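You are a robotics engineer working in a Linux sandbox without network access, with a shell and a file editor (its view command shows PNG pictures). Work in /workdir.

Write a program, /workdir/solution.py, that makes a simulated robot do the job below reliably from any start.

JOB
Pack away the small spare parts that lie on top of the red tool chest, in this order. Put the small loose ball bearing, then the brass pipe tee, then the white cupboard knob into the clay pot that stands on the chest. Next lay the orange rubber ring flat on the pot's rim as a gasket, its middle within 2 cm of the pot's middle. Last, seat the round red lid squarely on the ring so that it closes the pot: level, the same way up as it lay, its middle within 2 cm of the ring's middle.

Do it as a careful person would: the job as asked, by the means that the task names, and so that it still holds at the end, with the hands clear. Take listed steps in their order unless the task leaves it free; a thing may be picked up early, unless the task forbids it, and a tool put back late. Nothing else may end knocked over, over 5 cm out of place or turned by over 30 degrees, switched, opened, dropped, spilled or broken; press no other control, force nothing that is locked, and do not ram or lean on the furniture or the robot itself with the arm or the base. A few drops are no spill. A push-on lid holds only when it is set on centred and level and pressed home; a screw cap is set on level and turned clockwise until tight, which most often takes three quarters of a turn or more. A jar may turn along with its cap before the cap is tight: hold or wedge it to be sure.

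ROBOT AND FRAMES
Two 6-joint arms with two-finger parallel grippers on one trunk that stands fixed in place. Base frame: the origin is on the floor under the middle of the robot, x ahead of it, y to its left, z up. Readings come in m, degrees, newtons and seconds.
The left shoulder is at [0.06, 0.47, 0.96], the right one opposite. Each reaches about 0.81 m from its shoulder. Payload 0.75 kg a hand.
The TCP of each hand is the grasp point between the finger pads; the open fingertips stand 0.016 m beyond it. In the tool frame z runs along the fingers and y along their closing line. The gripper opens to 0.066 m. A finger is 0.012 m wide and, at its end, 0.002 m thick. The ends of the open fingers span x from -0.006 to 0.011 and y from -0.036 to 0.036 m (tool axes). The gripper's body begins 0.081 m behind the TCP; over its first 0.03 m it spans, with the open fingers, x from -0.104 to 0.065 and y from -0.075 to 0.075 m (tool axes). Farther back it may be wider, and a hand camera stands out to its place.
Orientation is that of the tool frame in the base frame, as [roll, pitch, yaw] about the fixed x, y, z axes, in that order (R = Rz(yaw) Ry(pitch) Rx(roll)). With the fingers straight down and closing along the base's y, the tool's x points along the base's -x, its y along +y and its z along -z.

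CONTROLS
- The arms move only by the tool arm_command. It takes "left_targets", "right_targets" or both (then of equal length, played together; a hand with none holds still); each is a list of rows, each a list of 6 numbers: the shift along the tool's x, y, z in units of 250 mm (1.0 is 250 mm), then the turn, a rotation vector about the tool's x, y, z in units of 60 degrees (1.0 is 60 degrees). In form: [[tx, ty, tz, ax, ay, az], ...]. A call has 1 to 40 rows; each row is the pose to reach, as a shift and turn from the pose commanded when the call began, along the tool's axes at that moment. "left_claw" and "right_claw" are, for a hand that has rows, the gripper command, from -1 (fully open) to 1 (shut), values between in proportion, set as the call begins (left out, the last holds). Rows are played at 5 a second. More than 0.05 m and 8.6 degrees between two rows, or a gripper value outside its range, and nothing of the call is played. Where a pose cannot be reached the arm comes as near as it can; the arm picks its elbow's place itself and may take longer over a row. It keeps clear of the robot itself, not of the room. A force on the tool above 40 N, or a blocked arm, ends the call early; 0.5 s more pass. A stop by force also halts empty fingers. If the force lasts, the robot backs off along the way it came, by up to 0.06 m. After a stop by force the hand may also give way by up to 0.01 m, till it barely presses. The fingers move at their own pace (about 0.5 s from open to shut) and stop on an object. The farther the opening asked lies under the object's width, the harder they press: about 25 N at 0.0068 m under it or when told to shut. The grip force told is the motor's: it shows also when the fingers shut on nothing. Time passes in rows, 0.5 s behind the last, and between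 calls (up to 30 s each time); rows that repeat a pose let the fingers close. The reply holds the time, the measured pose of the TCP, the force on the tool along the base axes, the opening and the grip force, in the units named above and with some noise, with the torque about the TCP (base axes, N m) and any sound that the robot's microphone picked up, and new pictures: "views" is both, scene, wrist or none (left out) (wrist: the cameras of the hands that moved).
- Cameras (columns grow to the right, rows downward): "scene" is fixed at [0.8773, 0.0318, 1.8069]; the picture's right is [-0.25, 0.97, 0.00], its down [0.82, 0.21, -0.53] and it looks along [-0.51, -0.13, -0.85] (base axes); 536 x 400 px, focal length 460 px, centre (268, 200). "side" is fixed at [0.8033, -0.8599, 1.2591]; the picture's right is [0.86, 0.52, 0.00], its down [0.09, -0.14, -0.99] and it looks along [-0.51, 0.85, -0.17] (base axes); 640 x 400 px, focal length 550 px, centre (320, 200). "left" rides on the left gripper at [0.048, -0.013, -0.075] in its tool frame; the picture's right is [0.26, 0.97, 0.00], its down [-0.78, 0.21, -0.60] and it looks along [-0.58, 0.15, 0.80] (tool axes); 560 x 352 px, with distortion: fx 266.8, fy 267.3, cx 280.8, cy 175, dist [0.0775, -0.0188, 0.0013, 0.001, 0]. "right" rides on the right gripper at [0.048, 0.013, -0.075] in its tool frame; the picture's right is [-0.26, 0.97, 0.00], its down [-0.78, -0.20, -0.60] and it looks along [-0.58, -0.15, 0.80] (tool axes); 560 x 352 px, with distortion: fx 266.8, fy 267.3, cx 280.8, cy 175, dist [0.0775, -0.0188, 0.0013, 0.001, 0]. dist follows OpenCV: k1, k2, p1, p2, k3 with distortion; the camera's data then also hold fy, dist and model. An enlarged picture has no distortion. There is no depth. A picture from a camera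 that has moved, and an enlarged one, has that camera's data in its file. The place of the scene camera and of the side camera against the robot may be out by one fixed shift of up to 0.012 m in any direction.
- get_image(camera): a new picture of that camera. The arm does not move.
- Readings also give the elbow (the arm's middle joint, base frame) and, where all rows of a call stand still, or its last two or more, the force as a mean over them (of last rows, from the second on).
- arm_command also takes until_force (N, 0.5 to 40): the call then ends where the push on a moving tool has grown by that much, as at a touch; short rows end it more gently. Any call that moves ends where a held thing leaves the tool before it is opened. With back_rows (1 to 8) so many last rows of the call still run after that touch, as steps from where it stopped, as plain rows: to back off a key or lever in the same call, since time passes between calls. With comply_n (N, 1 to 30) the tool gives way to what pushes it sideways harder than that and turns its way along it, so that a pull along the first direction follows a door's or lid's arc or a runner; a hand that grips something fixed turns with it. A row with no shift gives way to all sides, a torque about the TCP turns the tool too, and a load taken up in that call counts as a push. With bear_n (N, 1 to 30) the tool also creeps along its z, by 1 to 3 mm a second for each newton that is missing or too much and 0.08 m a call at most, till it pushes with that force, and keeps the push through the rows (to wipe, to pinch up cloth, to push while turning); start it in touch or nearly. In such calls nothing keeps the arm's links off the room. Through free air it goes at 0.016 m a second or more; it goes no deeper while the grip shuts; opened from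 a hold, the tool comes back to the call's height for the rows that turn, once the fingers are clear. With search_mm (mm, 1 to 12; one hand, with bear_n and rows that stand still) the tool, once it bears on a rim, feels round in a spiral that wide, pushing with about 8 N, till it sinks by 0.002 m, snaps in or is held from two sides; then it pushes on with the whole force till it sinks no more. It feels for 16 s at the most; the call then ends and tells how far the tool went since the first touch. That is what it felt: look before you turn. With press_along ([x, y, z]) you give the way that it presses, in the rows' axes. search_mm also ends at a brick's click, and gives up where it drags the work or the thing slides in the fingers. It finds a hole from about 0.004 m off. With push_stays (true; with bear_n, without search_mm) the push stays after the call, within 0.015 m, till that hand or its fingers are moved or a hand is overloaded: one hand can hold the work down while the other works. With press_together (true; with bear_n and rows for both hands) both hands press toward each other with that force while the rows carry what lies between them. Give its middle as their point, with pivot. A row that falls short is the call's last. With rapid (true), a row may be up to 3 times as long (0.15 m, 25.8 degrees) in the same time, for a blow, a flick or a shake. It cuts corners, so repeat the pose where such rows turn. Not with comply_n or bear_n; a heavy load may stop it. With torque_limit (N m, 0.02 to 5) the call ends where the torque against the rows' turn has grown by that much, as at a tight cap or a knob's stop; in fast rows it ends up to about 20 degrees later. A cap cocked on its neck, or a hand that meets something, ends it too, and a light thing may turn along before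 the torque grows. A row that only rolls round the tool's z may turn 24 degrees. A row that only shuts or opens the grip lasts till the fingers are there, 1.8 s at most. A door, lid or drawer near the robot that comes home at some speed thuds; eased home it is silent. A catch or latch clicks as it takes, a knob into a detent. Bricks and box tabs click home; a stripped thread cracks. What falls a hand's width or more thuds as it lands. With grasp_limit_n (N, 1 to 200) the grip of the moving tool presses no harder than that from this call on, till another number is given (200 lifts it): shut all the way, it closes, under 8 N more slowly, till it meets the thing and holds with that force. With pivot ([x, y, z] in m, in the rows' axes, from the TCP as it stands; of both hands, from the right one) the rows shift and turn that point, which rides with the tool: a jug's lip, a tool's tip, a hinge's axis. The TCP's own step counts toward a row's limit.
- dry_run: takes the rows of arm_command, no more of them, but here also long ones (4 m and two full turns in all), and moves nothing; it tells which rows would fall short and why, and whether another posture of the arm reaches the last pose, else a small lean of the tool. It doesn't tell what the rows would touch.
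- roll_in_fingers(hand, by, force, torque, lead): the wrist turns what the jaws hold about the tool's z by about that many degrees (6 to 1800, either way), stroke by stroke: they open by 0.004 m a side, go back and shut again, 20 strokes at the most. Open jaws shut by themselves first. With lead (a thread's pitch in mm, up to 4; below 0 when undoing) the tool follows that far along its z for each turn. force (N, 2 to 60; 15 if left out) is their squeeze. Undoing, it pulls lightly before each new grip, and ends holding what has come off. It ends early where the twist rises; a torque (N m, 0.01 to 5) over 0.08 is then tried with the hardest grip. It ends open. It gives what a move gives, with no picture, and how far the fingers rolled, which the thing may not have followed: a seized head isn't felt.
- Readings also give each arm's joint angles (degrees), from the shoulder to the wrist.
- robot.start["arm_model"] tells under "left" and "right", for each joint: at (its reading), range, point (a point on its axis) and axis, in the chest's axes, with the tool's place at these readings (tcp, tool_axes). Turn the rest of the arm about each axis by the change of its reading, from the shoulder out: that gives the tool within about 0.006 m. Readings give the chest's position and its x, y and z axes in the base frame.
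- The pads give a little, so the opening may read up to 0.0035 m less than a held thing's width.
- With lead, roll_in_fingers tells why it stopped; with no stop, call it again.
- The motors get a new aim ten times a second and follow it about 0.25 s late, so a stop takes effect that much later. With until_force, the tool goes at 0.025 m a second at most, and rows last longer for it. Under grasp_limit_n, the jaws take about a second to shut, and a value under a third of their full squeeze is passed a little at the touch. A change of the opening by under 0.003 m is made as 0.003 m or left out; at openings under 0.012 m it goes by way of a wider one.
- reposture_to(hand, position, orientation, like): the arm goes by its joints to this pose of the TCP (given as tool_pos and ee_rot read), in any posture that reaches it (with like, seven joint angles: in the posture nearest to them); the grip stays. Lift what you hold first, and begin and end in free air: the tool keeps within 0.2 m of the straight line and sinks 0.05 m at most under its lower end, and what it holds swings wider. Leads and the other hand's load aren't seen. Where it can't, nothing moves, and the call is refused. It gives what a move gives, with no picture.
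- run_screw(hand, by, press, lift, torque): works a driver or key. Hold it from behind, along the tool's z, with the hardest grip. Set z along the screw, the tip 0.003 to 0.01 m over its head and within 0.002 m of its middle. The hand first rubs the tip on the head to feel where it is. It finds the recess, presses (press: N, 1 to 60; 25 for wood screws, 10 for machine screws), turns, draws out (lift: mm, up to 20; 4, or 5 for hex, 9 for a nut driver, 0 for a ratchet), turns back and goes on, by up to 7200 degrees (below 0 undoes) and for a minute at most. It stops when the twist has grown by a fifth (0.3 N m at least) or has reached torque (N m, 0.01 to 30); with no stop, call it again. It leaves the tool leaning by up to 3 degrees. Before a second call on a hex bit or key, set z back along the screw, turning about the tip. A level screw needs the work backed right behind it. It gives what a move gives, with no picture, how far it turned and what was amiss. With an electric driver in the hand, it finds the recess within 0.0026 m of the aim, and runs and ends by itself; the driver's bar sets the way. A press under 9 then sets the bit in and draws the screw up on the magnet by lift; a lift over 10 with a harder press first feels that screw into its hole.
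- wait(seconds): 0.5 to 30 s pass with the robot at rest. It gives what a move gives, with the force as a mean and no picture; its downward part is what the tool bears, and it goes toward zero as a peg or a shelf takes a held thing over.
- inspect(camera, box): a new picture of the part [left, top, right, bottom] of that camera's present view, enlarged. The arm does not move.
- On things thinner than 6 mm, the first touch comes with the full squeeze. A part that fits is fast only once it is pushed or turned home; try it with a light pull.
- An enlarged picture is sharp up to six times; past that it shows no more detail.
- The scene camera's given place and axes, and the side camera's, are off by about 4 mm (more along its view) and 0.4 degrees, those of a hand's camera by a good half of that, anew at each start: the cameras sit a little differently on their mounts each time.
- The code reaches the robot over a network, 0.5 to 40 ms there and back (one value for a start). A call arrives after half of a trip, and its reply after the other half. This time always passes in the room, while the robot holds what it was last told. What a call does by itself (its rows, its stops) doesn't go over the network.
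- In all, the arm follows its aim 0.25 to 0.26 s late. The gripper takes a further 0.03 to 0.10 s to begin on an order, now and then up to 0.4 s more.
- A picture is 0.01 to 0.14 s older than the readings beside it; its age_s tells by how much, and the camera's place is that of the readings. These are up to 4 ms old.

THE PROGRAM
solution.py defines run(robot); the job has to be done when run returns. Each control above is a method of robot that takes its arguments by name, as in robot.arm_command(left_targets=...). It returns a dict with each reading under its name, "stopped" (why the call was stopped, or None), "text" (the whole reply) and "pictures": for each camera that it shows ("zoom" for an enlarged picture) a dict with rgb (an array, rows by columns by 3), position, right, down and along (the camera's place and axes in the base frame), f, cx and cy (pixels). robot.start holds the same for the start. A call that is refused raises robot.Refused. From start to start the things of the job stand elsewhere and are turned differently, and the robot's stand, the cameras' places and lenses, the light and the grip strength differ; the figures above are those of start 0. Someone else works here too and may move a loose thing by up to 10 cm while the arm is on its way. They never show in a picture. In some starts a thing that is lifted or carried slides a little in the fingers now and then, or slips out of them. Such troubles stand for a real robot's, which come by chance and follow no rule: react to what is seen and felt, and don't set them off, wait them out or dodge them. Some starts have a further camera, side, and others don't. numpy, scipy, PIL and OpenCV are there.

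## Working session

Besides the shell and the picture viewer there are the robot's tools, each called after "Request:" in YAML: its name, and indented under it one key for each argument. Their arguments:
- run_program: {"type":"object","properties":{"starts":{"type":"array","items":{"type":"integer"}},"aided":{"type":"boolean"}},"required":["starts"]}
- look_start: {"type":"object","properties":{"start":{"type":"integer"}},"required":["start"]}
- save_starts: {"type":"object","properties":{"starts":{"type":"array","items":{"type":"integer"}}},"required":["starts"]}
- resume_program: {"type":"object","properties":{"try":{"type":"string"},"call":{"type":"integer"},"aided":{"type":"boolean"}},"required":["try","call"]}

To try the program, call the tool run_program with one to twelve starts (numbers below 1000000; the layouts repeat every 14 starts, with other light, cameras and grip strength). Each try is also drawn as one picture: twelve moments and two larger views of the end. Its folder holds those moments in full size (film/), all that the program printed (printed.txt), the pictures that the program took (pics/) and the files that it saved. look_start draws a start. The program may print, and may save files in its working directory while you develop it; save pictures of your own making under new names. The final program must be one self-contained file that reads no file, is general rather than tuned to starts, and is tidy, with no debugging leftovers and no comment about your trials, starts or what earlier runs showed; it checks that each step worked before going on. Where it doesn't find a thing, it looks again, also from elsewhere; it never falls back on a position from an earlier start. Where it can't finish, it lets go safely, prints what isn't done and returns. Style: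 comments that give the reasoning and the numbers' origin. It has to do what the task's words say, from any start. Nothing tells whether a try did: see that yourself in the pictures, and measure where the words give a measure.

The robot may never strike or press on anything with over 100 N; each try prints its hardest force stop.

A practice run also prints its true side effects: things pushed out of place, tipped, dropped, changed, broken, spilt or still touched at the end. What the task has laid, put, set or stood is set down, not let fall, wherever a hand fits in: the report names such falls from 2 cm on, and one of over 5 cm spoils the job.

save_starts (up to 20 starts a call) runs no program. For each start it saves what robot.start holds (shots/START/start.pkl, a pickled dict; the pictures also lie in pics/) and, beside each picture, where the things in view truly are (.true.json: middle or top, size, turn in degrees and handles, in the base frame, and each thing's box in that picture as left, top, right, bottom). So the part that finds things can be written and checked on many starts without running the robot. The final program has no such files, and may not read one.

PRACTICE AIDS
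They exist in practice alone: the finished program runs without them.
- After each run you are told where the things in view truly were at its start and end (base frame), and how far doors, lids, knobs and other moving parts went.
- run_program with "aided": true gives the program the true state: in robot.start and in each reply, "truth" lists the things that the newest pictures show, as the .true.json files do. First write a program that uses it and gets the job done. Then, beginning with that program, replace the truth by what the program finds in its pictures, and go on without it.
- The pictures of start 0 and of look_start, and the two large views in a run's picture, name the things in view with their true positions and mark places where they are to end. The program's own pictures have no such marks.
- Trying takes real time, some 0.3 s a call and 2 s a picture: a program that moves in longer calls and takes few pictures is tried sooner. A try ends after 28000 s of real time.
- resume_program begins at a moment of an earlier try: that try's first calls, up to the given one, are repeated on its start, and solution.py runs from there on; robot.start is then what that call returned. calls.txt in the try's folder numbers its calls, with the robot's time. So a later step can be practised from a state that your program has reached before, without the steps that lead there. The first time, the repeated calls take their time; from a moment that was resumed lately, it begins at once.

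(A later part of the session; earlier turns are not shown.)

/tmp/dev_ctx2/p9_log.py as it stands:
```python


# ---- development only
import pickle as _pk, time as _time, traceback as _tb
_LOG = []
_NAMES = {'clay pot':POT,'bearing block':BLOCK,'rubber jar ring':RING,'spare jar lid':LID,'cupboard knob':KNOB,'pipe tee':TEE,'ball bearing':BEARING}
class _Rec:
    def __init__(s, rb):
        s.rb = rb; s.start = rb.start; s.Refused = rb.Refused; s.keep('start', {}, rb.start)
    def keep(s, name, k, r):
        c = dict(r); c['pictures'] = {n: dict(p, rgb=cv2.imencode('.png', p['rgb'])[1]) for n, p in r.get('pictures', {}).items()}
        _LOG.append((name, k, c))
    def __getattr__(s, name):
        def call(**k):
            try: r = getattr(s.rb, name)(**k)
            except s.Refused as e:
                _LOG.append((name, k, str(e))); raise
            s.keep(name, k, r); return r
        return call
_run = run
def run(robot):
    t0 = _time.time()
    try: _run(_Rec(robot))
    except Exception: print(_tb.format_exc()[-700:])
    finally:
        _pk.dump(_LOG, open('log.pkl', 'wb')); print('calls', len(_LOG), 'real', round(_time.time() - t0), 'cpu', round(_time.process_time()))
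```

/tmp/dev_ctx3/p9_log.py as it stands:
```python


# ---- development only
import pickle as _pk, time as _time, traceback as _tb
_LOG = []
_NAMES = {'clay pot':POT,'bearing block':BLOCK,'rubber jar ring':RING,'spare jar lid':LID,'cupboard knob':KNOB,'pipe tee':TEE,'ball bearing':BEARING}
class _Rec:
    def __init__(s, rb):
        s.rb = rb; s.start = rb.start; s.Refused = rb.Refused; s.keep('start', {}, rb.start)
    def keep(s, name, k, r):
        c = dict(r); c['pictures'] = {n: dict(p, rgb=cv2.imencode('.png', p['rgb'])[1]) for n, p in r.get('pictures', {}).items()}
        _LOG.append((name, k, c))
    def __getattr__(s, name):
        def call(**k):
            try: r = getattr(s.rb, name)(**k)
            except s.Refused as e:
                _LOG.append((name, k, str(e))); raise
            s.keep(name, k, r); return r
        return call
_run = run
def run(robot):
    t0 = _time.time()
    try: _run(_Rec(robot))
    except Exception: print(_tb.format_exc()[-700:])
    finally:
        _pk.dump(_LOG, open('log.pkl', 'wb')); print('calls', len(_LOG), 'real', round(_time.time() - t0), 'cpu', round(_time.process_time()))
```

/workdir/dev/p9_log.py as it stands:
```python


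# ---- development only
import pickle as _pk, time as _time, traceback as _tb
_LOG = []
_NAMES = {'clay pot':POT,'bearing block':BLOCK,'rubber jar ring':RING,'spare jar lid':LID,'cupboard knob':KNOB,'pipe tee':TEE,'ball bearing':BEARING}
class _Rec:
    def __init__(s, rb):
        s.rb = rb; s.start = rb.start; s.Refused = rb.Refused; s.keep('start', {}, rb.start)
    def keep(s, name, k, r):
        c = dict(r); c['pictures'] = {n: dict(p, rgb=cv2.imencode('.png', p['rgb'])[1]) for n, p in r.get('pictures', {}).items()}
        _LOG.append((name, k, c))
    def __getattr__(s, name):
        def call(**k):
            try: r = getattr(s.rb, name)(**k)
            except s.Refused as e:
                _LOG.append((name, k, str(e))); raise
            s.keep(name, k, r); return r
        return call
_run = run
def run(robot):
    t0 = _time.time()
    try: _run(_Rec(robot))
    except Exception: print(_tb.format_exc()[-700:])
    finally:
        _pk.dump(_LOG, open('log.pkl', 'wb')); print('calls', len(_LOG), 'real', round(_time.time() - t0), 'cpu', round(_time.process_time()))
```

```bash
cd /workdir; ls; ls dev; wc -l dev/p*.py; cat dev/build.sh
```

```text
__pycache__
dev
pics
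runs
shots
solution.py
start0
base0.py
build.sh
cases.py
fit0.py
geo.py
kin.py
mont.py
p1_base.py
p2_vision.py
p3_arm.py
p4_plan.py
p5_job.py
p8_drop.py
p9_log.py
replay.py
replay_h.py
slides.py
slips.py
sub.py
testdet.py
testfind.py
testfing.py
testfp.py
testlost.py
testq.py
testtee.py
testtrack.py
truth.py
zoomlog.py
  315 dev/p1_base.py
  686 dev/p2_vision.py
  160 dev/p3_arm.py
  162 dev/p4_plan.py
  524 dev/p5_job.py
   18 dev/p8_drop.py
   26 dev/p9_log.py
 1891 total
#!/bin/sh
cd /workdir
cat dev/p1_base.py dev/p2_vision.py dev/p3_arm.py dev/p4_plan.py dev/p5_job.py > solution.py
[ "$1" = drop ] && cat dev/p8_drop.py >> solution.py
[ "$1" = final ] || cat dev/p9_log.py >> solution.py
python3 -m py_compile solution.py
```

```bash
cd /workdir; cat dev/p1_base.py
```

```text
"""Put the bearing, the tee and the knob into the clay pot; close it with the ring and the lid.

The arms' readings are off by degrees and the cameras' places by millimetres, while the lid
overlaps the ring by 2 mm. So every picture is fitted with the outlines of the things, and one
Kalman filter draws from these fits where the things are and how arms and cameras are off.
All motion is planned in that corrected frame. Units are metres and radians; shapes are in mm.
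"""
from dataclasses import dataclass, replace
from itertools import chain, product

import cv2
import numpy as np
from scipy.spatial.transform import Rotation

MM = 1e-3
DEG = np.pi / 180
UP = np.array([0.0, 0.0, 1.0])
ROUND = np.arange(0, 360, 10) * DEG

# The chest's top, measured in enlarged pictures: a dark mat inside a red border.
TOP = 0.898
MAT_SIZE = np.array([0.410, 0.639])
BORDER = 0.014


class Trouble(Exception):
    """The present attempt has failed; another one may work."""


class Slip(Trouble):
    """The hand has lost what it held."""


class GiveUp(Exception):
    """The job cannot be finished."""


# ---------------------------------------------------------------- geometry

def turn_x(a):
    c, s = np.cos(a), np.sin(a)
    return np.array([[1.0, 0, 0], [0, c, -s], [0, s, c]])


def turn_y(a):
    c, s = np.cos(a), np.sin(a)
    return np.array([[c, 0, s], [0, 1.0, 0], [-s, 0, c]])


def turn_z(a):
    c, s = np.cos(a), np.sin(a)
    return np.array([[c, -s, 0], [s, c, 0], [0, 0, 1.0]])


def turn(vector):
    return cv2.Rodrigues(np.array(vector, float))[0]


def turn_vector(matrix):
    return Rotation.from_matrix(matrix).as_rotvec()


def wrap(angle):
    return (angle + np.pi) % (2 * np.pi) - np.pi


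def norm(vector, axis=None):
    return np.linalg.norm(vector, axis=axis)


@dataclass
class Pose:
    """A frame: its origin p and its axes, the columns of R."""
    p: np.ndarray
    R: np.ndarray

    def __call__(self, points):
        return points @ self.R.T + self.p

    def __mul__(self, other):
        return Pose(self(other.p), self.R @ other.R)

    def inverse(self):
        return Pose(-self.R.T @ self.p, self.R.T)

    def shifted(self, shift):
        return Pose(self.p + shift, self.R)

    def nudged(self, error):
        """Shifted by error[:3] and turned about its own origin by error[3:]."""
        return Pose(self.p + error[:3], turn(error[3:]) @ self.R)

    def toward(self, other, part):
        return Pose(self.p + part * (other.p - self.p),
                    turn(part * turn_vector(other.R @ self.R.T)) @ self.R)


BASE = Pose(np.zeros(3), np.eye(3))


def free_twists(axes, origin):
    """Rows (velocity at the base's origin, spin) for three shifts and three turns about origin."""
    return np.block([[axes.T, np.zeros((3, 3))], [np.cross(origin, axes.T), axes.T]])


# ---------------------------------------------------------------- the arms' geometry

# From the task's text and robot.start["arm_model"].
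SHOULDERS = {"left": np.array([0.06, 0.47, 0.96]), "right": np.array([0.06, -0.47, 0.96])}
UPPER_ARM, FOREARM, HAND_LENGTH = 0.3059, 0.300, 0.1998
TOOL_AXES = np.array([[0, 0, 1.0], [0, 1, 0], [-1, 0, 0]])
FULL_GAP = 0.066

# Joints as counted here: waist, shoulder (down from level), elbow (from straight), forearm
# roll, wrist bend, hand roll. The limits keep well inside the true ones, and the wrist stays
# 8 mm short of the stretched arm's length, near which the arm no longer follows a pose.
JOINT_LOW = np.array([-120, -125, 0, -80, 15, -150]) * DEG
JOINT_HIGH = np.array([120, -12, 150, 80, 119, 150]) * DEG
REACH = UPPER_ARM + FOREARM - 0.008


def forward(side, q):
    """The tool's pose, the joints' axes and a point on each axis."""
    waist = turn_z(q[0])
    upper = waist @ turn_y(q[1])
    fore = upper @ turn_y(q[2])
    rolled = fore @ turn_x(q[3])
    hand = rolled @ turn_y(q[4]) @ turn_x(q[5])
    shoulder = SHOULDERS[side]
    elbow = shoulder + UPPER_ARM * upper[:, 0]
    wrist = elbow + FOREARM * fore[:, 0]
    axes = np.array([UP, upper[:, 1], fore[:, 1], fore[:, 0], rolled[:, 1], hand[:, 0]])
    points = np.array([shoulder, shoulder, elbow, wrist, wrist, wrist])
    return Pose(wrist + HAND_LENGTH * hand[:, 0], hand @ TOOL_AXES), axes, points


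def inverse(side, tool):
    """Joints for a tool pose, elbow up; out of reach the elbow comes out straight."""
    wrist = tool.p - HAND_LENGTH * tool.R[:, 2] - SHOULDERS[side]
    cos = (wrist @ wrist - UPPER_ARM ** 2 - FOREARM ** 2) / (2 * UPPER_ARM * FOREARM)
    elbow = np.arccos(min(max(cos, -1), 1))
    waist = np.arctan2(wrist[1], wrist[0])
    shoulder = -(np.arctan2(wrist[2], np.hypot(wrist[0], wrist[1]))
                 + np.arctan2(FOREARM * np.sin(elbow), UPPER_ARM + FOREARM * np.cos(elbow)))
    rest = (turn_z(waist) @ turn_y(shoulder + elbow)).T @ tool.R @ TOOL_AXES.T
    return np.array([waist, shoulder, elbow, np.arctan2(rest[1, 0], -rest[2, 0]),
                     np.arccos(min(max(rest[0, 0], -1), 1)), np.arctan2(rest[0, 1], rest[0, 2])])


def hand_axes(heading, tilt):
    """Fingers down, leaning by tilt toward heading. The closing line stays level."""
    return turn_z(heading) @ turn_y(-tilt) @ np.diag([-1.0, 1, -1])


def heading_from(side, point):
    return np.arctan2(point[1] - SHOULDERS[side][1], point[0] - SHOULDERS[side][0])


# A finger as the hand's camera shows it (tool axes, mm, y counted from its inner tip): a wedge
# whose end lies 4 mm off the tool's axis, and a rounded block behind it.
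WEDGE_END = np.array([[x, y, 16] for x in (-1.0, 9.1) for y in (-0.1, 1.5)])
WEDGE_ROOT = np.array([[x, y, -31.2] for x in (-18.8, 17.8) for y in (4.8, 24.1)])
FINGER_BLOCK = np.array(
    [[18 + 10.6 * np.cos(a), y, -50.4 + 10.6 * np.sin(a)]
     for a in np.arange(-60, 91, 30) * DEG for y in (6, 28)]
    + [[-27, y, -48] for y in (6, 28)] + WEDGE_ROOT.tolist())
TIP = np.array([4.0, 0, 16]) * MM


def both_fingers(points, gap):
    one = points * MM + [0, gap / 2, 0]
    return [one, one * [1, -1, 1]]


def finger_hulls(gap):
    return both_fingers(np.vstack([WEDGE_END, WEDGE_ROOT]), gap) + both_fingers(FINGER_BLOCK, gap)


def grid(xs, ys, z):
    return np.array([[x, y, z] for x in xs for y in ys], float)


# Points on the hand for clearance tests. The body's spans are the task's: the fingers' rail,
# the camera and the housing opposite it.
FINGER_SKIN = np.vstack(
    [WEDGE_END + t * (WEDGE_ROOT - WEDGE_END) for t in np.linspace(0, 1, 13)]
    + [[[x, y + t * dy, 16 - 47.2 * t]] for t in np.linspace(0, 1, 7)
       for x, y, dy in ((4 - 4.5 * t, 1.5, 22.6), (4 - 4.5 * t, -0.1, 4.9))]
    + [FINGER_BLOCK, grid((-20, 0, 20), (7, 28), -65)])
BODY_SKIN = MM * np.vstack([grid((-22, 0, 22), np.linspace(-75, 75, 11), -81),
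                            grid((36, 52, 68), (-26, -9, 9, 26), -68),
                            grid((-104, -84, -63, -42), (-26, 0, 26), -85)])


def hand_skin(gap):
    return np.vstack(both_fingers(FINGER_SKIN, gap) + [BODY_SKIN])


# ---------------------------------------------------------------- the things' shapes

def circle(radius, z, n=32):
    a = np.arange(n) * 2 * np.pi / n
    return MM * np.column_stack([radius * np.cos(a), radius * np.sin(a), np.full(n, z)])


def lathe(*profile, n=32):
    """A convex solid of revolution through the given (radius, height) pairs."""
    return np.vstack([circle(radius, z, n) for radius, z in profile])


def lying(radius, start, end, axis, centre):
    """A cylinder along x (axis 0) or y (axis 1)."""
    points = lathe((radius, start), (radius, end), n=20)
    return points[:, [2, 0, 1] if axis == 0 else [0, 2, 1]] + MM * np.array(centre)


@dataclass
class Figure:
    """A union of convex point sets, perhaps with a round hole (its upper and lower circle)."""
    hulls: list
    hole: tuple = None
    through: bool = True

    def moved(self, pose):
        return Figure([*map(pose, self.hulls)], self.hole and [*map(pose, self.hole)], self.through)


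@dataclass
class Span:
    """Where the fingers can close across a thing: the middle, the closing line and the width."""
    middle: np.ndarray
    across: np.ndarray
    width: float


def spans_round(radius, z, width):
    """Spans along radii, their middles that far from the axis."""
    return [Span(MM * (radius * turn_z(a)[0] + z * UP), turn_z(a)[0], MM * width)
            for a in ROUND if radius or a < np.pi]


@dataclass(eq=False)
class Kind:
    name: str
    body: Figure            # what it hides in a picture
    colour: str
    posts: list             # upright cylinders round it, to keep clear of: x, y, radius, height
    spans: list = ()
    sink: float = 5.5       # how far the fingertips go below a span's middle
    marks: list = ()        # the faces that show the colour, where that isn't the whole body
    yaws: tuple = (0.0,)
    detail: float = 0.0     # px per mm that a picture needs to show it
    least_fit: float = 0.75     # share of the outline that has to fit where it is newly found

    def figure(self, pose, eye):
        """What shows the colour from there."""
        return min(self.marks or [self.body], key=lambda f: norm(pose(f.hulls[0]).mean(0) - eye))


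# All sizes were measured in enlarged pictures; each origin is the middle of the thing's foot.
POT_HEIGHT, POT_MOUTH, POT_RIM = 0.072, 0.0345, 0.0415
POT_FLOOR, POT_FLOOR_RADIUS = 0.005, 0.0235
RING_HEIGHT = 0.003
YAWS = np.arange(0, 360, 15) * DEG
POT = Kind("clay pot",
           Figure([lathe((41.5, 59.4), (41.5, 71), (40.5, 72)), lathe((26.7, 0), (37.9, 60))],
                  (circle(35, 72, 40), circle(34.2, 67, 40)), through=False),
           "orange", [(0, 0, 42, 72)], least_fit=0.6)
# Ring and lid are wider than the hand opens, and are taken by their walls.
RING = Kind("rubber ring",
            Figure([lathe((39.8, 0), (39.8, 3))], (circle(31, 3, 40), circle(31, 0, 40))),
            "orange", [(0, 0, 40, 3)], spans_round(35.5, 1.5, 9), sink=2.5, least_fit=0.6)
LID = Kind("red lid", Figure([lathe((33.7, 0), (33.7, 10))]),
           "red", [(0, 0, 34, 10)], spans_round(33, 5, 1), sink=3.5, least_fit=0.6)
# The bearing's steel mirrors the mat, so it is known by its red seals.
BEARING = Kind("ball bearing", Figure([lathe((13.3, 0), (13.3, 10), n=24)]),
               "red", [(0, 0, 13, 10)], spans_round(0, 5, 26), sink=3, detail=0.9,
               marks=[Figure([circle(10.4, z, 24)], (circle(7, z, 20),) * 2) for z in (0.4, 9.6)])
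# The tee is taken by its flat ends, from which it can't be squeezed out.
TEE = Kind("pipe tee",
           Figure([lying(9, -17, 17, 0, (0, -6.5, 9)), lying(9, -6.5, 15.5, 1, (0, 0, 9))]),
           "gold", [(-9, -6.5, 11, 18), (9, -6.5, 11, 18), (0, 7, 11, 18)],
           [Span(MM * np.array([0, 0, 9]), np.array([0, 1, 0]), 0.031),
            Span(MM * np.array([0, -6.5, 9]), np.array([1, 0, 0]), 0.034)],
           yaws=YAWS, detail=0.8)
KNOB = Kind("cupboard knob",
            Figure([lathe((11, 0), (15.5, 4.5), (15, 9.5), (7, 14), n=20),
                    lathe((7, 14), (8, 24), n=20)]),
            "white", [(0, 0, 16, 12), (0, 0, 8, 24)], spans_round(0, 7.5, 31), detail=0.8)
BLOCK = Kind("bearing block",
             Figure([MM * np.vstack([grid((-55, 55), (-20, 20), z) for z in (0, 12)]),
                     lying(30, -15, 15, 1, (0, 0, 34))]),
             "green", [(-15, 0, 23, 62), (15, 0, 23, 62), (0, 0, 18, 75),
                       (-38, 0, 27, 13), (38, 0, 27, 13)], yaws=ROUND[:18], least_fit=0.55)


def toppled(kind, axes, yaws):
    """A kind turned into another posture, with the spans that are still level."""
    points = np.vstack(kind.body.hulls) @ axes.T
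    low, high = points.min(0), points.max(0)
    move = Pose(-np.append((low + high)[:2] / 2, low[2]), axes)
    radius = norm((points + move.p)[:, :2], 1).max()
    spans = [Span(move(span.middle), axes @ span.across, span.width) for span in kind.spans]
    return replace(kind, body=kind.body.moved(move), marks=[m.moved(move) for m in kind.marks],
                   posts=[(0, 0, radius / MM, (high - low)[2] / MM)], yaws=yaws,
                   spans=[span for span in spans if abs(span.across[2]) < 0.05])


# How a part may come to rest after a fall: the bearing on edge; the tee on its back, its branch
# or an end; the knob on its stem, or on its side, where the stem points down by 26 degrees.
TOPPLED = {
    BEARING: [toppled(BEARING, turn_y(90 * DEG), YAWS[:12])],
    TEE: [toppled(TEE, turn_x(90 * DEG), YAWS[:12]), toppled(TEE, turn_x(-90 * DEG), YAWS[:12]),
          toppled(TEE, turn_y(90 * DEG), YAWS)],
    KNOB: [toppled(KNOB, turn_y(180 * DEG), YAWS[:1]), toppled(KNOB, turn_y(116 * DEG), YAWS)]}
```

```bash
cd /workdir; cat dev/p2_vision.py
```

```text
# ---------------------------------------------------------------- pictures

class Lens:
    """A camera at a pose (x right, y down, z along) with a picture's intrinsics."""

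    def __init__(self, pose, picture):
        self.pose = pose
        self.focal = np.array([picture["f"], picture.get("fy", picture["f"])])
        self.centre = np.array([picture["cx"], picture["cy"]])
        self.dist = picture.get("dist")
        self.size = np.array(picture["rgb"].shape[1::-1])

    def depth(self, points):
        return (points - self.pose.p) @ self.pose.R[:, 2]

    def detail(self, points):
        """Pixels per millimetre."""
        return MM * self.focal[0] / np.maximum(self.depth(points), 0.004)

    def project(self, points):
        local = (points - self.pose.p) @ self.pose.R
        xy = local[..., :2] / np.maximum(local[..., 2:], 0.004)
        if self.dist is not None:
            k1, k2, p1, p2, k3 = self.dist
            # The polynomial holds only within the picture; beyond it, it is kept constant.
            x, y = np.clip(xy[..., 0], -1.3, 1.3), np.clip(xy[..., 1], -0.9, 0.9)
            r2 = x * x + y * y
            xy = (xy * (1 + r2 * (k1 + r2 * (k2 + r2 * k3)))[..., None]
                  + np.stack([2 * p1 * x * y + p2 * (r2 + 2 * x * x),
                              p1 * (r2 + 2 * y * y) + 2 * p2 * x * y], -1))
        return self.centre + self.focal * xy

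    def on_level(self, pixel, near):
        """The point at near's height that shows at pixel (Newton steps from near)."""
        point = np.array(near, float)
        for _ in range(4):
            uv = self.project(point + MM * np.array([[0, 0, 0], [1, 0, 0], [0, 1, 0]]))
            point[:2] += MM * np.linalg.lstsq((uv[1:] - uv[0]).T, pixel - uv[0], rcond=None)[0]
        return point

    def shows(self, pixels, margin=3):
        return np.all((pixels > margin) & (pixels < self.size - 1 - margin), axis=-1)


def hull_of(pixels):
    return cv2.convexHull(pixels.astype(np.float32), returnPoints=False)[:, 0]


def outward_normals(polygon):
    edges = np.roll(polygon, -1, 0) - polygon
    normals = edges[:, ::-1] * [1, -1] / (norm(edges, 1)[:, None] + 1e-9)
    return normals * np.sign(np.sum(normals * (polygon - polygon.mean(0))) + 1e-9)


def within(polygon, pixels, margin):
    normals = outward_normals(polygon)
    return np.all(pixels @ normals.T - np.sum(normals * polygon, 1) < margin, axis=1)


def hole_outline(figure, pose, lens):
    """A hole's visible edge: its points, the normals into it, and which lie on its upper circle."""
    upper, lower = pose(figure.hole[0]), pose(figure.hole[1])
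    pixels = lens.project(upper)
    normals = -outward_normals(pixels)
    normals = normals + np.roll(normals, 1, 0)
    normals /= norm(normals, 1)[:, None] + 1e-9
    on_upper = np.sum((pixels - lens.project(lower)) * normals, 1) > 0
    return np.where(on_upper[:, None], upper, lower), normals, on_upper


def outline(figure, pose, lens, backdrop=()):
    """Points on a figure's outline, some 4 px apart, and the outward normals in the picture.
    Before the backdrop (hulls of its own colour) the outer edge is left out."""
    polygons, pieces = [], []
    for hull in figure.hulls:
        points = pose(hull)
        pixels = lens.project(points)
        order = hull_of(pixels)
        points, polygon = points[order], pixels[order]
        lengths = norm(np.roll(polygon, -1, 0) - polygon, 1) + 1e-9
        ends = np.concatenate([[0], np.cumsum(lengths)])
        count = int(np.clip(ends[-1] / 4, 16, 80))
        along = (np.arange(count) + 0.5) * ends[-1] / count
        i = np.searchsorted(ends, along) - 1
        t = ((along - ends[i]) / lengths[i])[:, None]
        polygons.append(polygon)
        pieces.append((points[i] * (1 - t) + np.roll(points, -1, 0)[i] * t,
                       outward_normals(polygon)[i]))
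    found = []
    for k, (points, normals) in enumerate(pieces):
        free = np.ones(len(points), bool)
        for polygon in polygons[:k] + polygons[k + 1:]:
            free &= ~within(polygon, lens.project(points), 1.5)
        for pixels in map(lens.project, backdrop):
            free &= ~within(pixels[hull_of(pixels)], lens.project(points), -2.0)
        found.append((points[free], normals[free]))
    if figure.hole:
        points, normals, on_upper = hole_outline(figure, pose, lens)
        sharp = on_upper | figure.through
        found.append((points[sharp], normals[sharp]))
    return np.vstack([f[0] for f in found]), np.vstack([f[1] for f in found])


def fill(mask, pixels, value=1):
    corners = np.clip(pixels[hull_of(pixels)], -4000, 4000)
    cv2.fillConvexPoly(mask, np.round(corners * 8).astype(np.int32), value, shift=3)


def silhouette(figure, pose, lens):
    mask = np.zeros(lens.size[::-1], np.uint8)
    for hull in figure.hulls:
        fill(mask, lens.project(pose(hull)))
    if figure.hole and figure.through:
        fill(mask, lens.project(hole_outline(figure, pose, lens)[0]), 0)
    return mask


def grown(mask, pixels):
    return cv2.dilate(mask, cv2.getStructuringElement(cv2.MORPH_ELLIPSE, (2 * pixels + 1,) * 2))


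def ramp(value, low, high):
    return np.clip((value - low) / (high - low), 0, 1)


def find_steps(view, kind, hidden, pixels, normals, span):
    """Along each normal, the offset of the steepest step within span px, and whether there is
    one. The fall of the kind's colour counts most. Any other change stands in where glare
    levels that, but not for a mark, which has other edges right beside it."""
    offsets = np.arange(-span - 1.5, span + 1.6, 0.5)
    line = np.float32(pixels[:, None] + offsets[None, :, None] * normals[:, None])
    heights = cv2.remap(view.relief(kind.colour), line, None, cv2.INTER_LINEAR)
    fall = heights[:, :-4] - heights[:, 4:]
    if not kind.marks:
        colours = cv2.remap(view.smooth, line, None, cv2.INTER_LINEAR)
        fall = np.maximum(fall, 0.45 * norm(colours[:, :-4] - colours[:, 4:], 2))
    covered = cv2.remap(hidden, line, None, cv2.INTER_NEAREST, borderValue=1)
    fall[(covered[:, :-4] | covered[:, 4:]) > 0] = -1e3
    offsets = offsets[2:-2]
    best = np.argmax(fall * (1 - 0.3 * (offsets / span) ** 2), 1).clip(1, len(offsets) - 2)
    before, peak, after = (fall[np.arange(len(best)), best + k] for k in (-1, 0, 1))
    # 20 levels over 2 px stand well above the grain and the mat's mottle.
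    found = (peak > 20) & (np.minimum(before, after) > 0) & (peak > np.maximum(before, after) - 2)
    fine = np.clip((before - after) / np.minimum(before - 2 * peak + after, -1e-3), -1, 1)
    return offsets[best] + 0.25 * fine, found


class View:
    """One picture, with the arms' readings at that moment."""

    # Hue from and to in degrees, with room for overexposure, which turns red and orange
    # toward yellow; then the least saturation.
    HUES = {"red": (-28, 12, 0.20), "orange": (11, 42, 0.20),
            "gold": (30, 64, 0.27), "green": (75, 180, 0.11)}

    def __init__(self, picture, source, arms):
        self.picture, self.source = picture, source
        self.given = Pose(np.array(picture["position"]),
                          np.column_stack([picture[k] for k in ("right", "down", "along")]))
        self.joints = {arm: arm.joints for arm in arms}
        self.gaps = {arm: arm.gap for arm in arms}
        self.rgb = picture["rgb"].astype(np.float32)
        self.smooth = cv2.GaussianBlur(self.rgb, (0, 0), 0.7)
        self.grey = np.full(3, 90.0, np.float32)
        self._reliefs, self._colours = {}, {}

    def relief(self, colour):
        """An image that is higher on things of that colour than on what lies around them."""
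        if colour not in self._reliefs:
            r, g, b = cv2.split(self.rgb)
            if colour == "red":
                # Orange counts against it. It is capped both ways, so that neither a gleam on
                # the lid's wall nor the ring's pale rim makes an edge.
                orange = np.maximum(g - b - 0.1 * (r - g) - 8, 0)
                image = np.maximum(2 * np.minimum(r - g, 110) - 4 * orange, -20)
            elif colour == "gold":
                # Brass is either deep yellow or gleams white; the cap hides its stripes.
                image = 2.5 * np.minimum(np.maximum(250 * (g - b) / (g + 20), r - 130), 100)
            elif colour == "green":
                image = 4 * g - 3 * r - b
            elif colour == "dark":
                image = -0.7 * (r + g + b)
            else:
                image = 2 * r - b
            self._reliefs[colour] = cv2.GaussianBlur(image, (0, 0), 0.7)
        return self._reliefs[colour]

    def balance(self, mat):
        """Take the mat, which is grey, as the measure of colour cast and brightness."""
        pixels = self.rgb[mat > 0][::7]
        pixels = pixels[np.ptp(pixels, axis=1) < 0.3 * pixels.max(1)] if len(pixels) else pixels
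        if len(pixels) > 200:
            self.grey = np.median(pixels, 0)
            self._colours.clear()

    def colour(self, name):
        """How well each pixel shows that colour, from 0 to 1."""
        if name not in self._colours:
            rgb = cv2.GaussianBlur(self.rgb, (0, 0), 0.5)
            # Clipped channels have lost their cast, so the correction fades out toward white.
            gain = (self.grey.mean() / self.grey) ** (0.7 * ramp(rgb.min(2), 250, 170))[..., None]
            hue, sat, value = cv2.split(cv2.cvtColor(np.float32(rgb * gain), cv2.COLOR_RGB2HSV))
            if name == "white":
                level = min(1.5 * self.grey.mean(), 205)
                match = ramp(sat, 0.26, 0.16) * ramp(value, level - 15, level + 15)
            else:
                low, high, least = self.HUES[name]
                hue = (hue + 90) % 360 - 90
                match = (ramp(hue, low - 2, low + 2) * ramp(hue, high + 3, high - 3)
                         * ramp(sat, least - 0.06, least + 0.06) * ramp(sat * value, 6, 14))
            if name == "orange":
                # Glare bleaches a level orange face to white, so white may be orange.
                match = np.maximum(match, 0.6 * ramp(rgb[..., 0], 230, 245)
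                                   * ramp(rgb[..., 1], 195, 215))
            if name == "gold":
                # Gleams count where they lie beside the yellow.
                match = grown(match, 4) * ramp(self.relief(name), 160, 220)
            self._colours[name] = np.float32(match)
        return self._colours[name]


# ---------------------------------------------------------------- what is known

class Belief:
    """One Gaussian over all small errors: of the things' poses, the cameras and the joints."""

    def __init__(self):
        self.mean, self.cov = np.zeros(0), np.zeros((0, 0))

    def add(self, sigma):
        block = slice(len(self.mean), len(self.mean) + len(sigma))
        self.mean = np.pad(self.mean, (0, len(sigma)))
        self.cov = np.pad(self.cov, (0, len(sigma)))
        self.cov[block, block] = np.diag(np.square(sigma))
        return block

    def fade(self, block, keep, cov):
        """Keep that share of what is known of a block; the rest returns to the prior cov."""
        self.mean[block] *= keep
        self.cov[block, :] *= keep
        self.cov[:, block] *= keep
        self.cov[block, block] += (1 - keep ** 2) * cov


def spread(shift, spin):
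    """Covariance of a pose from its standard deviations in mm and degrees."""
    return np.diag(np.concatenate([np.ones(3) * shift * MM, np.ones(3) * spin * DEG]) ** 2)


class FixedCamera:
    def __init__(self, name, belief):
        self.name = name
        # The task: a shift of up to 12 mm, 4 mm more, and 0.4 degrees.
        self.block = belief.add([8 * MM] * 3 + [0.4 * DEG] * 3)

    def camera(self, view, x):
        """The camera's true pose, and how each error moves it."""
        pose = view.given.nudged(x[self.block])
        twists = np.zeros((len(x), 6))
        twists[self.block] = free_twists(np.eye(3), pose.p)
        return pose, twists


class Thing:
    """A thing with its pose in the base frame or, while it is held, in that hand's tool frame."""

    def __init__(self, kind, belief):
        self.kind, self.belief = kind, belief
        self.postures = [kind, *TOPPLED.get(kind, [])]
        self.block = belief.add(np.zeros(6))
        self.rest = None        # None while its place is not known
        self.last = None        # the spot on the mat where it was last known
        self.holder, self.width = None, 0.0
        self.slack = np.zeros((6, 6))   # how far it may have moved between two pictures

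    def put(self, pose, cov, slack, holder=None):
        self.rest, self.slack, self.holder = pose, slack, holder
        self.belief.fade(self.block, 0, cov)

    def lay(self, point, yaw=0.0, doubt=10):
        """It lies level at about that point: only x, y and the yaw are uncertain."""
        spin = 10 * (len(self.kind.yaws) > 1)
        self.last = np.append(point[:2], TOP)
        self.put(Pose(np.array(point), turn_z(yaw)), spread((doubt, doubt, 0.3), (0.3, 0.3, spin)),
                 spread((5, 5, 0), (0, 0, spin / 2)))

    def forget(self):
        if self.rest is not None:
            self.last = np.append(self.pose.p[:2], TOP)
        self.rest = self.holder = None

    @property
    def local(self):
        return self.rest.nudged(self.belief.mean[self.block])

    @property
    def pose(self):
        return self.holder.tool * self.local if self.holder else self.local

    @property
    def load(self):
        """Points on a held thing, in the tool's frame."""
        return self.local(np.vstack(self.kind.body.hulls)[::2])

    @property
    def on_pot(self):
        return self.rest is not None and not self.holder and self.rest.p[2] > TOP + 0.05

    def place(self, view, x):
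        """Its pose at the time of a view, and how each error moves it."""
        frame, twists = BASE, np.zeros((len(x), 6))
        if self.holder:
            frame, twists = self.holder.true_tool(view.joints[self.holder], x)
        pose = frame * self.rest.nudged(x[self.block])
        twists[self.block] = free_twists(frame.R, pose.p)
        return pose, twists

    def outline(self, pose, lens, backdrop):
        if self.kind is RING and self.on_pot:
            # Only its narrower hole tells the ring from the pot's bare rim.
            return hole_outline(RING.body, pose, lens)[:2]
        return outline(self.kind.figure(pose, lens.pose.p), pose, lens, backdrop)


class MatEdge(Thing):
    """A side of the mat, along its own x with the border at +y: a landmark that never moves."""

    def __init__(self, belief, pose, length):
        super().__init__(Kind("mat", Figure([]), "border", []), belief)
        self.points = np.outer(np.linspace(-0.47, 0.47, 40) * length, [1, 0, 0])
        self.put(pose, spread((4, 4, 0.5), (0.1, 0.1, 0.5)), np.zeros((6, 6)))

    def outline(self, pose, lens, backdrop):
        points = pose(self.points)
        points = points[lens.depth(points) > 0.03]
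< truncated lines 338-413 >
...               hulls += [np.vstack([cube + a, cube + b]) for a, b in
                          ((joints[1], joints[2]), (joints[2], joints[3]),
                           (joints[3], tool(-0.12 * UP)))]
                hulls = [hull for hull in hulls if lens.depth(hull).min() > 0.05]
            for hull in hulls:
                fill(mask, lens.project(hull))
        return grown(mask, 3)

    def layers(self, view, x, things, hidden):
        """The things in view from near to far, each with what hides it."""
        pose, camera_twists = view.source.camera(view, x)
        lens = Lens(pose, view.picture)
        placed = [(thing, *thing.place(view, x)) for thing in things]

        def distance(entry):
            thing, pose, _ = entry
            if thing.holder or not thing.kind.posts:
                return -np.inf if thing.holder else np.inf
            # What lies on the pot hides the pot, and the lid the ring, from wherever above.
            return norm((pose.p - lens.pose.p)[:2]) - 10 * max(pose.p[2] - TOP - 0.02, 0)

        for thing, pose, twists in sorted(placed, key=distance):
            hulls = thing.kind.body.hulls
            if hulls and not thing.holder:
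                points = pose(np.vstack(hulls))
                if lens.depth(points).min() < 0.02 or not lens.shows(lens.project(points)).any():
                    continue
            yield thing, pose, twists - camera_twists, lens, hidden
            if hulls:
                hidden = hidden | grown(silhouette(thing.kind.body, pose, lens), 1)

    def discernible(self, thing, lens):
        """Against the pot, ring and lid show only from above and with 1 px to the mm; under the
        lid the ring is lost."""
        at, lid = thing.pose.p, self.things[LID]
        if not thing.on_pot:
            return lens.detail(at) > thing.kind.detail
        covered = thing is not lid and lid.rest is not None and norm(lid.pose.p - at) < 0.025
        steep = (lens.pose.p - at)[2] > np.sin(25 * DEG) * norm(lens.pose.p - at)
        return lens.detail(at) > 1 and steep and not covered

    def matches(self, view, x, things, hidden, span):
        result, pot = [], self.things[POT]
        for thing, pose, twists, lens, hidden in self.layers(view, x, things, hidden):
            if not self.discernible(thing, lens):
                continue
            backdrop = []
            if thing.kind is RING and pot in things and pose.p[2] > TOP + 0.05:
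                backdrop = [pot.place(view, x)[0](hull) for hull in POT.body.hulls]
            points, normals = thing.outline(pose, lens, backdrop)
            pixels = lens.project(points) + x[self.bloom] * normals
            free = lens.shows(pixels)
            for side in (-1.5, 1.5):
                probe = np.round(pixels + side * normals).astype(int)[free]
                free[free] = hidden[probe[:, 1], probe[:, 0]] == 0
            if free.sum() < 4:
                continue
            points, normals, pixels = points[free], normals[free], pixels[free]
            offsets, found = find_steps(view, thing.kind, hidden, pixels, normals, span)
            nudged = lens.project(points + 0.1 * MM * np.eye(3)[:, None]) - lens.project(points)
            slope = np.sum(nudged * normals, 2).T / (0.1 * MM)
            jacobian = np.hstack([slope, np.cross(points, slope)]) @ twists.T
            jacobian[:, self.bloom] = 1
            # Neighbouring points err together: a pixel of blur and 0.8 mm of shape each.
            sigma = np.hypot(1.2, 0.8 * lens.detail(points))
            result.append(Match(thing, pixels, jacobian, offsets, found, sigma, free.mean()))
        return result

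    def solve(self, matches, x, cov, span):
        """One robust Gauss-Newton step from x; gives the new mean and covariance."""
        if not matches:
            return self.belief.mean.copy(), cov
        jacobian = np.vstack([m.jacobian for m in matches])
        offsets, found, sigma = (np.concatenate([getattr(m, key) for m in matches])
                                 for key in ("offsets", "found", "sigma"))
        step = np.zeros(len(x))
        for scale in (span / 2, span / 4, span / 6):
            miss = (offsets - jacobian @ step) / np.maximum(scale, 0.45 * sigma)
            weights = found / (1 + miss ** 2) / sigma ** 2
            system = np.eye(len(x)) + cov @ (jacobian.T * weights) @ jacobian
            step = np.linalg.solve(
                system, cov @ (jacobian.T @ (weights * offsets)) + self.belief.mean - x)
        after = np.linalg.solve(system, cov)
        return x + step, (after + after.T) / 2

    def converge(self, view, things, hidden, cov):
        """Pull the outlines onto the picture: to the edges nearby or, if those don't fit all
        things, from afar and from several guesses."""
        mean = self.belief.mean
        first = self.matches(view, mean, things, hidden, 3)
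        if not first:
            return mean, []
        doubt = max(np.median(np.sum((m.jacobian @ cov) * m.jacobian, 1)) for m in first) ** 0.5
        wide = [s for s in (24, 24, 16, 11, 7) if s < 3 * doubt]
        root = np.linalg.cholesky(cov + 1e-10 * np.eye(len(mean)))
        guesses = mean + np.random.default_rng(0).standard_normal((6, len(mean))) @ root.T
        best = (-1, None, None)
        for trial, x in enumerate([mean, mean, *guesses]):
            for span in wide * bool(trial) + [5, 4, 3]:
                x = self.solve(self.matches(view, x, things, hidden, span), x, cov, span)[0]
            matches = self.matches(view, x, things, hidden, 3)
            hits = sum(m.hits for m in matches)
            if hits > best[0]:
                best = (hits, x, matches)
            if not wide or all(m.quality > 0.8 for m in matches) or trial and (
                    doubt < 4 or hits > 0.8 * sum(len(m.offsets) for m in matches)):
                break
        return best[1:]

    def track(self, view):
        """Learn from a view. Gives the things seen in their places, with the quality of their
        fit, and those missing from their places."""
        belief = self.belief
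        belief.fade(self.bloom, 0, np.array([[0.4 ** 2]]))
        things = self.placed() + self.edges
        lens = self.lens(view)
        hidden = self.robot_mask(view, lens, belief.mean)
        view.balance(self.mat_mask(lens, -0.02) & ~hidden)

        loose = belief.cov.copy()
        for thing in things:
            loose[thing.block, thing.block] += thing.slack
        x, matches = self.converge(view, things, hidden, loose)

        coloured = {}
        for thing, pose, _, lens, over in self.layers(view, x, self.placed(), hidden):
            area = silhouette(thing.kind.figure(pose, lens.pose.p), pose, lens) & ~over
            if area.sum() > 25:
                coloured[thing] = view.colour(thing.kind.colour)[area > 0].mean()
        seen = {m.thing: m.quality for m in matches if m.confirms(coloured.get(m.thing, 0))}
        missing = {m.thing for m in matches if m.thing not in seen
                   and m.visible > 0.4 and coloured.get(m.thing, 1) < 0.2}

        # A thing gets only as much of its slack as it has really moved, so that things at
        # rest go on serving as landmarks.
        cov = belief.cov.copy()
        for thing in seen:
            moved = (x - belief.mean)[thing.block]
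            share = moved @ np.linalg.pinv(thing.slack) @ moved
            cov[thing.block, thing.block] += min(0.002 + 0.5 * share, 1) * thing.slack
        present = [thing for thing in things if thing not in missing]
        for span in (4, 3, 3):
            matches = [m for m in self.matches(view, x, present, hidden, span) if m.thing in seen]
            x, after = self.solve(matches, x, cov, span)
        belief.mean, belief.cov = x, after
        return seen, missing

    def find_mat(self, view):
        """Slide the mat's rectangle over a plan view: red just outside it, none just inside."""
        step = 0.003
        xs, ys = np.arange(0.1, 1.0, step), np.arange(-0.8, 0.8, step)
        cells = np.stack(np.broadcast_arrays(xs[:, None], ys[None, :], TOP), -1)
        redness = np.float32(ramp(view.relief("red") / (view.rgb.mean(2) + 30), 0.3, 0.9))
        plan = cv2.remap(redness, self.lens(view).project(cells).astype(np.float32), None,
                         cv2.INTER_LINEAR)
        half = np.round((MAT_SIZE / 2 + 0.05) / step)
        offsets = step * np.stack(np.mgrid[-half[0]:half[0] + 1, -half[1]:half[1] + 1], -1)
        best = (0, None, None)
        for yaw in np.arange(-6, 6.1, 1.5) * DEG:
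            beyond = np.max(np.abs(offsets @ turn_z(yaw)[:2, :2]) - MAT_SIZE / 2, -1)
            border, inner = (beyond > 0) & (beyond < BORDER), (beyond < 0) & (beyond > -2 * BORDER)
            template = np.float32(border / border.sum() - 1.5 * inner / inner.sum())
            _, score, _, (j, i) = cv2.minMaxLoc(cv2.matchTemplate(plan, template, cv2.TM_CCORR))
            if score > best[0]:
                best = (score, cells[i + int(half[0]), j + int(half[1])], yaw)
        if best[0] < 0.12:
            return False
        self.mat = Pose(best[1], turn_z(best[2]))
        for k in range(4):
            axes = turn_z(k * np.pi / 2)
            side = Pose(axes[:, 1] * MAT_SIZE[1 - k % 2] / 2, axes)
            self.edges.append(MatEdge(self.belief, self.mat * side, MAT_SIZE[k % 2]))
        return True

    def candidates(self, view, thing, kind):
        """Places on the mat where a view shows that colour in that shape: (score, point, yaw)."""
        lens, x = self.lens(view), self.belief.mean
        hidden = self.robot_mask(view, lens, x)
        usable = 1 - hidden
        view.balance(self.mat_mask(lens, -0.02) & usable)
        others = [other for other in self.placed() if other is not thing]
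        for other, pose, *_ in self.layers(view, x, others, hidden):
            usable &= ~grown(silhouette(other.kind.body, pose, lens), 2)
        pad = 160
        known = np.pad(np.float32(usable), pad)
        colour = np.pad(view.colour(kind.colour), pad) * known

        # Perspective changes little over 4 cm, so one template serves each such cell.
        cell = 0.04
        spots = self.mat(grid(*(np.arange(-s / 2 + 0.01, s / 2 + 0.01, cell) for s in MAT_SIZE), 0))
        corners = grid(*[(-0.55 * cell, 0.55 * cell)] * 2, 0)
        found = []
        for spot in spots[(lens.depth(spots) > 0.07) & (lens.detail(spots) > 1.05 * kind.detail)]:
            at = lens.project(spot)
            moves = lens.project(spot + corners) - at
            for yaw in kind.yaws:
                pose = Pose(spot, turn_z(yaw))
                figure = kind.figure(pose, lens.pose.p)
                pixels = lens.project(pose(np.vstack(figure.hulls)))
                band = 2 + max(2, int(2 * lens.detail(spot)))
                low = np.floor(pixels.min(0)).astype(int) - band - 1
                high = np.ceil(pixels.max(0)).astype(int) + band + 2
                first = low + np.floor(moves.min(0)).astype(int) + pad
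                last = high + np.ceil(moves.max(0)).astype(int) + pad
                if first.min() < 0 or np.any(last > lens.size + 2 * pad):
                    break
                window = np.s_[first[1]:last[1], first[0]:last[0]]
                if colour[window].sum() < 0.02 * np.prod(high - low):
                    break
                patch = Lens(lens.pose, view.picture)
                patch.centre, patch.size = lens.centre - low, high - low
                inner = silhouette(figure, pose, patch)
                shares = []
                # Colours bleed by 2 px, so the band that should be free of them begins there.
                for zone in (inner, grown(inner, band) - grown(inner, 2)):
                    hit, shown = (cv2.matchTemplate(image[window], np.float32(zone), cv2.TM_CCORR)
                                  for image in (colour, known))
                    shares.append(hit / np.maximum(shown, 0.6 * zone.sum() + 1))
                _, score, _, where = cv2.minMaxLoc(shares[0] - 0.7 * shares[1])
                if score > 0.35:
                    point = lens.on_level(at + first - pad + where - low, spot)
                    if np.all(np.abs(self.mat.inverse()(point)[:2]) < MAT_SIZE / 2 + 0.005):
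                        found.append((score, point, yaw))
        best = []
        for entry in sorted(found, key=lambda entry: -entry[0]):
            if all(norm(entry[1] - other[1]) > 0.025 or abs(wrap(entry[2] - other[2])) > 50 * DEG
                   for other in best):
                best.append(entry)
        return best[:4]

    def find(self, view, thing):
        """Search a view for a thing on the mat; one that has been lost may have toppled."""
        places = [(score, kind, point, yaw)
                  for kind in thing.postures[:1 if thing.last is None else None]
                  for score, point, yaw in self.candidates(view, thing, kind)]
        places.sort(key=lambda place: -place[0])
        return self.try_places(view, thing, [place[1:] for place in places[:8]])

    def try_places(self, view, thing, places):
        """Of some (kind, point, yaw), settle on that whose outline fits best, if any fits."""
        belief = self.belief
        mean, cov = belief.mean, belief.cov
        best = (0, thing.kind, None, thing.last, mean, cov)
        for thing.kind, point, yaw in places:
            belief.mean, belief.cov = mean.copy(), cov.copy()
            thing.lay(point, yaw)
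            quality = self.track(view)[0].get(thing, 0)
            if quality > max(best[0], thing.kind.least_fit):
                best = (quality, thing.kind, thing.rest, thing.last, belief.mean, belief.cov)
                if quality > 0.92:
                    break
        _, thing.kind, thing.rest, thing.last, belief.mean, belief.cov = best
        return thing.rest is not None

    def fit_fingers(self, view):
        """Learn how a hand's camera sits on its mount from the fingers before a bright floor."""
        arm = view.source
        wedges = Figure(finger_hulls(view.gaps[arm])[:2])
        fingers = Thing(Kind("fingers", wedges, "dark", []), self.belief)
        fingers.put(BASE, np.zeros((6, 6)), np.zeros((6, 6)), arm)
        self.belief.fade(self.bloom, 0, np.array([[0.3 ** 2]]))
        # Only the wedges' outer two thirds stand clear of the blocks behind them.
        lens = self.lens(view)
        shown = np.zeros(lens.size[::-1], np.uint8)
        for wedge in wedges.hulls:
            fill(shown, lens.project(arm.tool(np.vstack(
                [wedge[:4], wedge[:4] + 0.5 * (wedge[4:] - wedge[:4])]))))
        hidden = 1 - grown(shown, 30)
        x, matches = self.converge(view, [fingers], hidden, self.belief.cov)
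        if not matches or matches[0].quality < 0.7:
            return False
        matches[0].sigma = np.full(len(matches[0].sigma), 1.0)
        self.belief.mean, self.belief.cov = self.solve(matches, x, self.belief.cov, 3)
        return True
```

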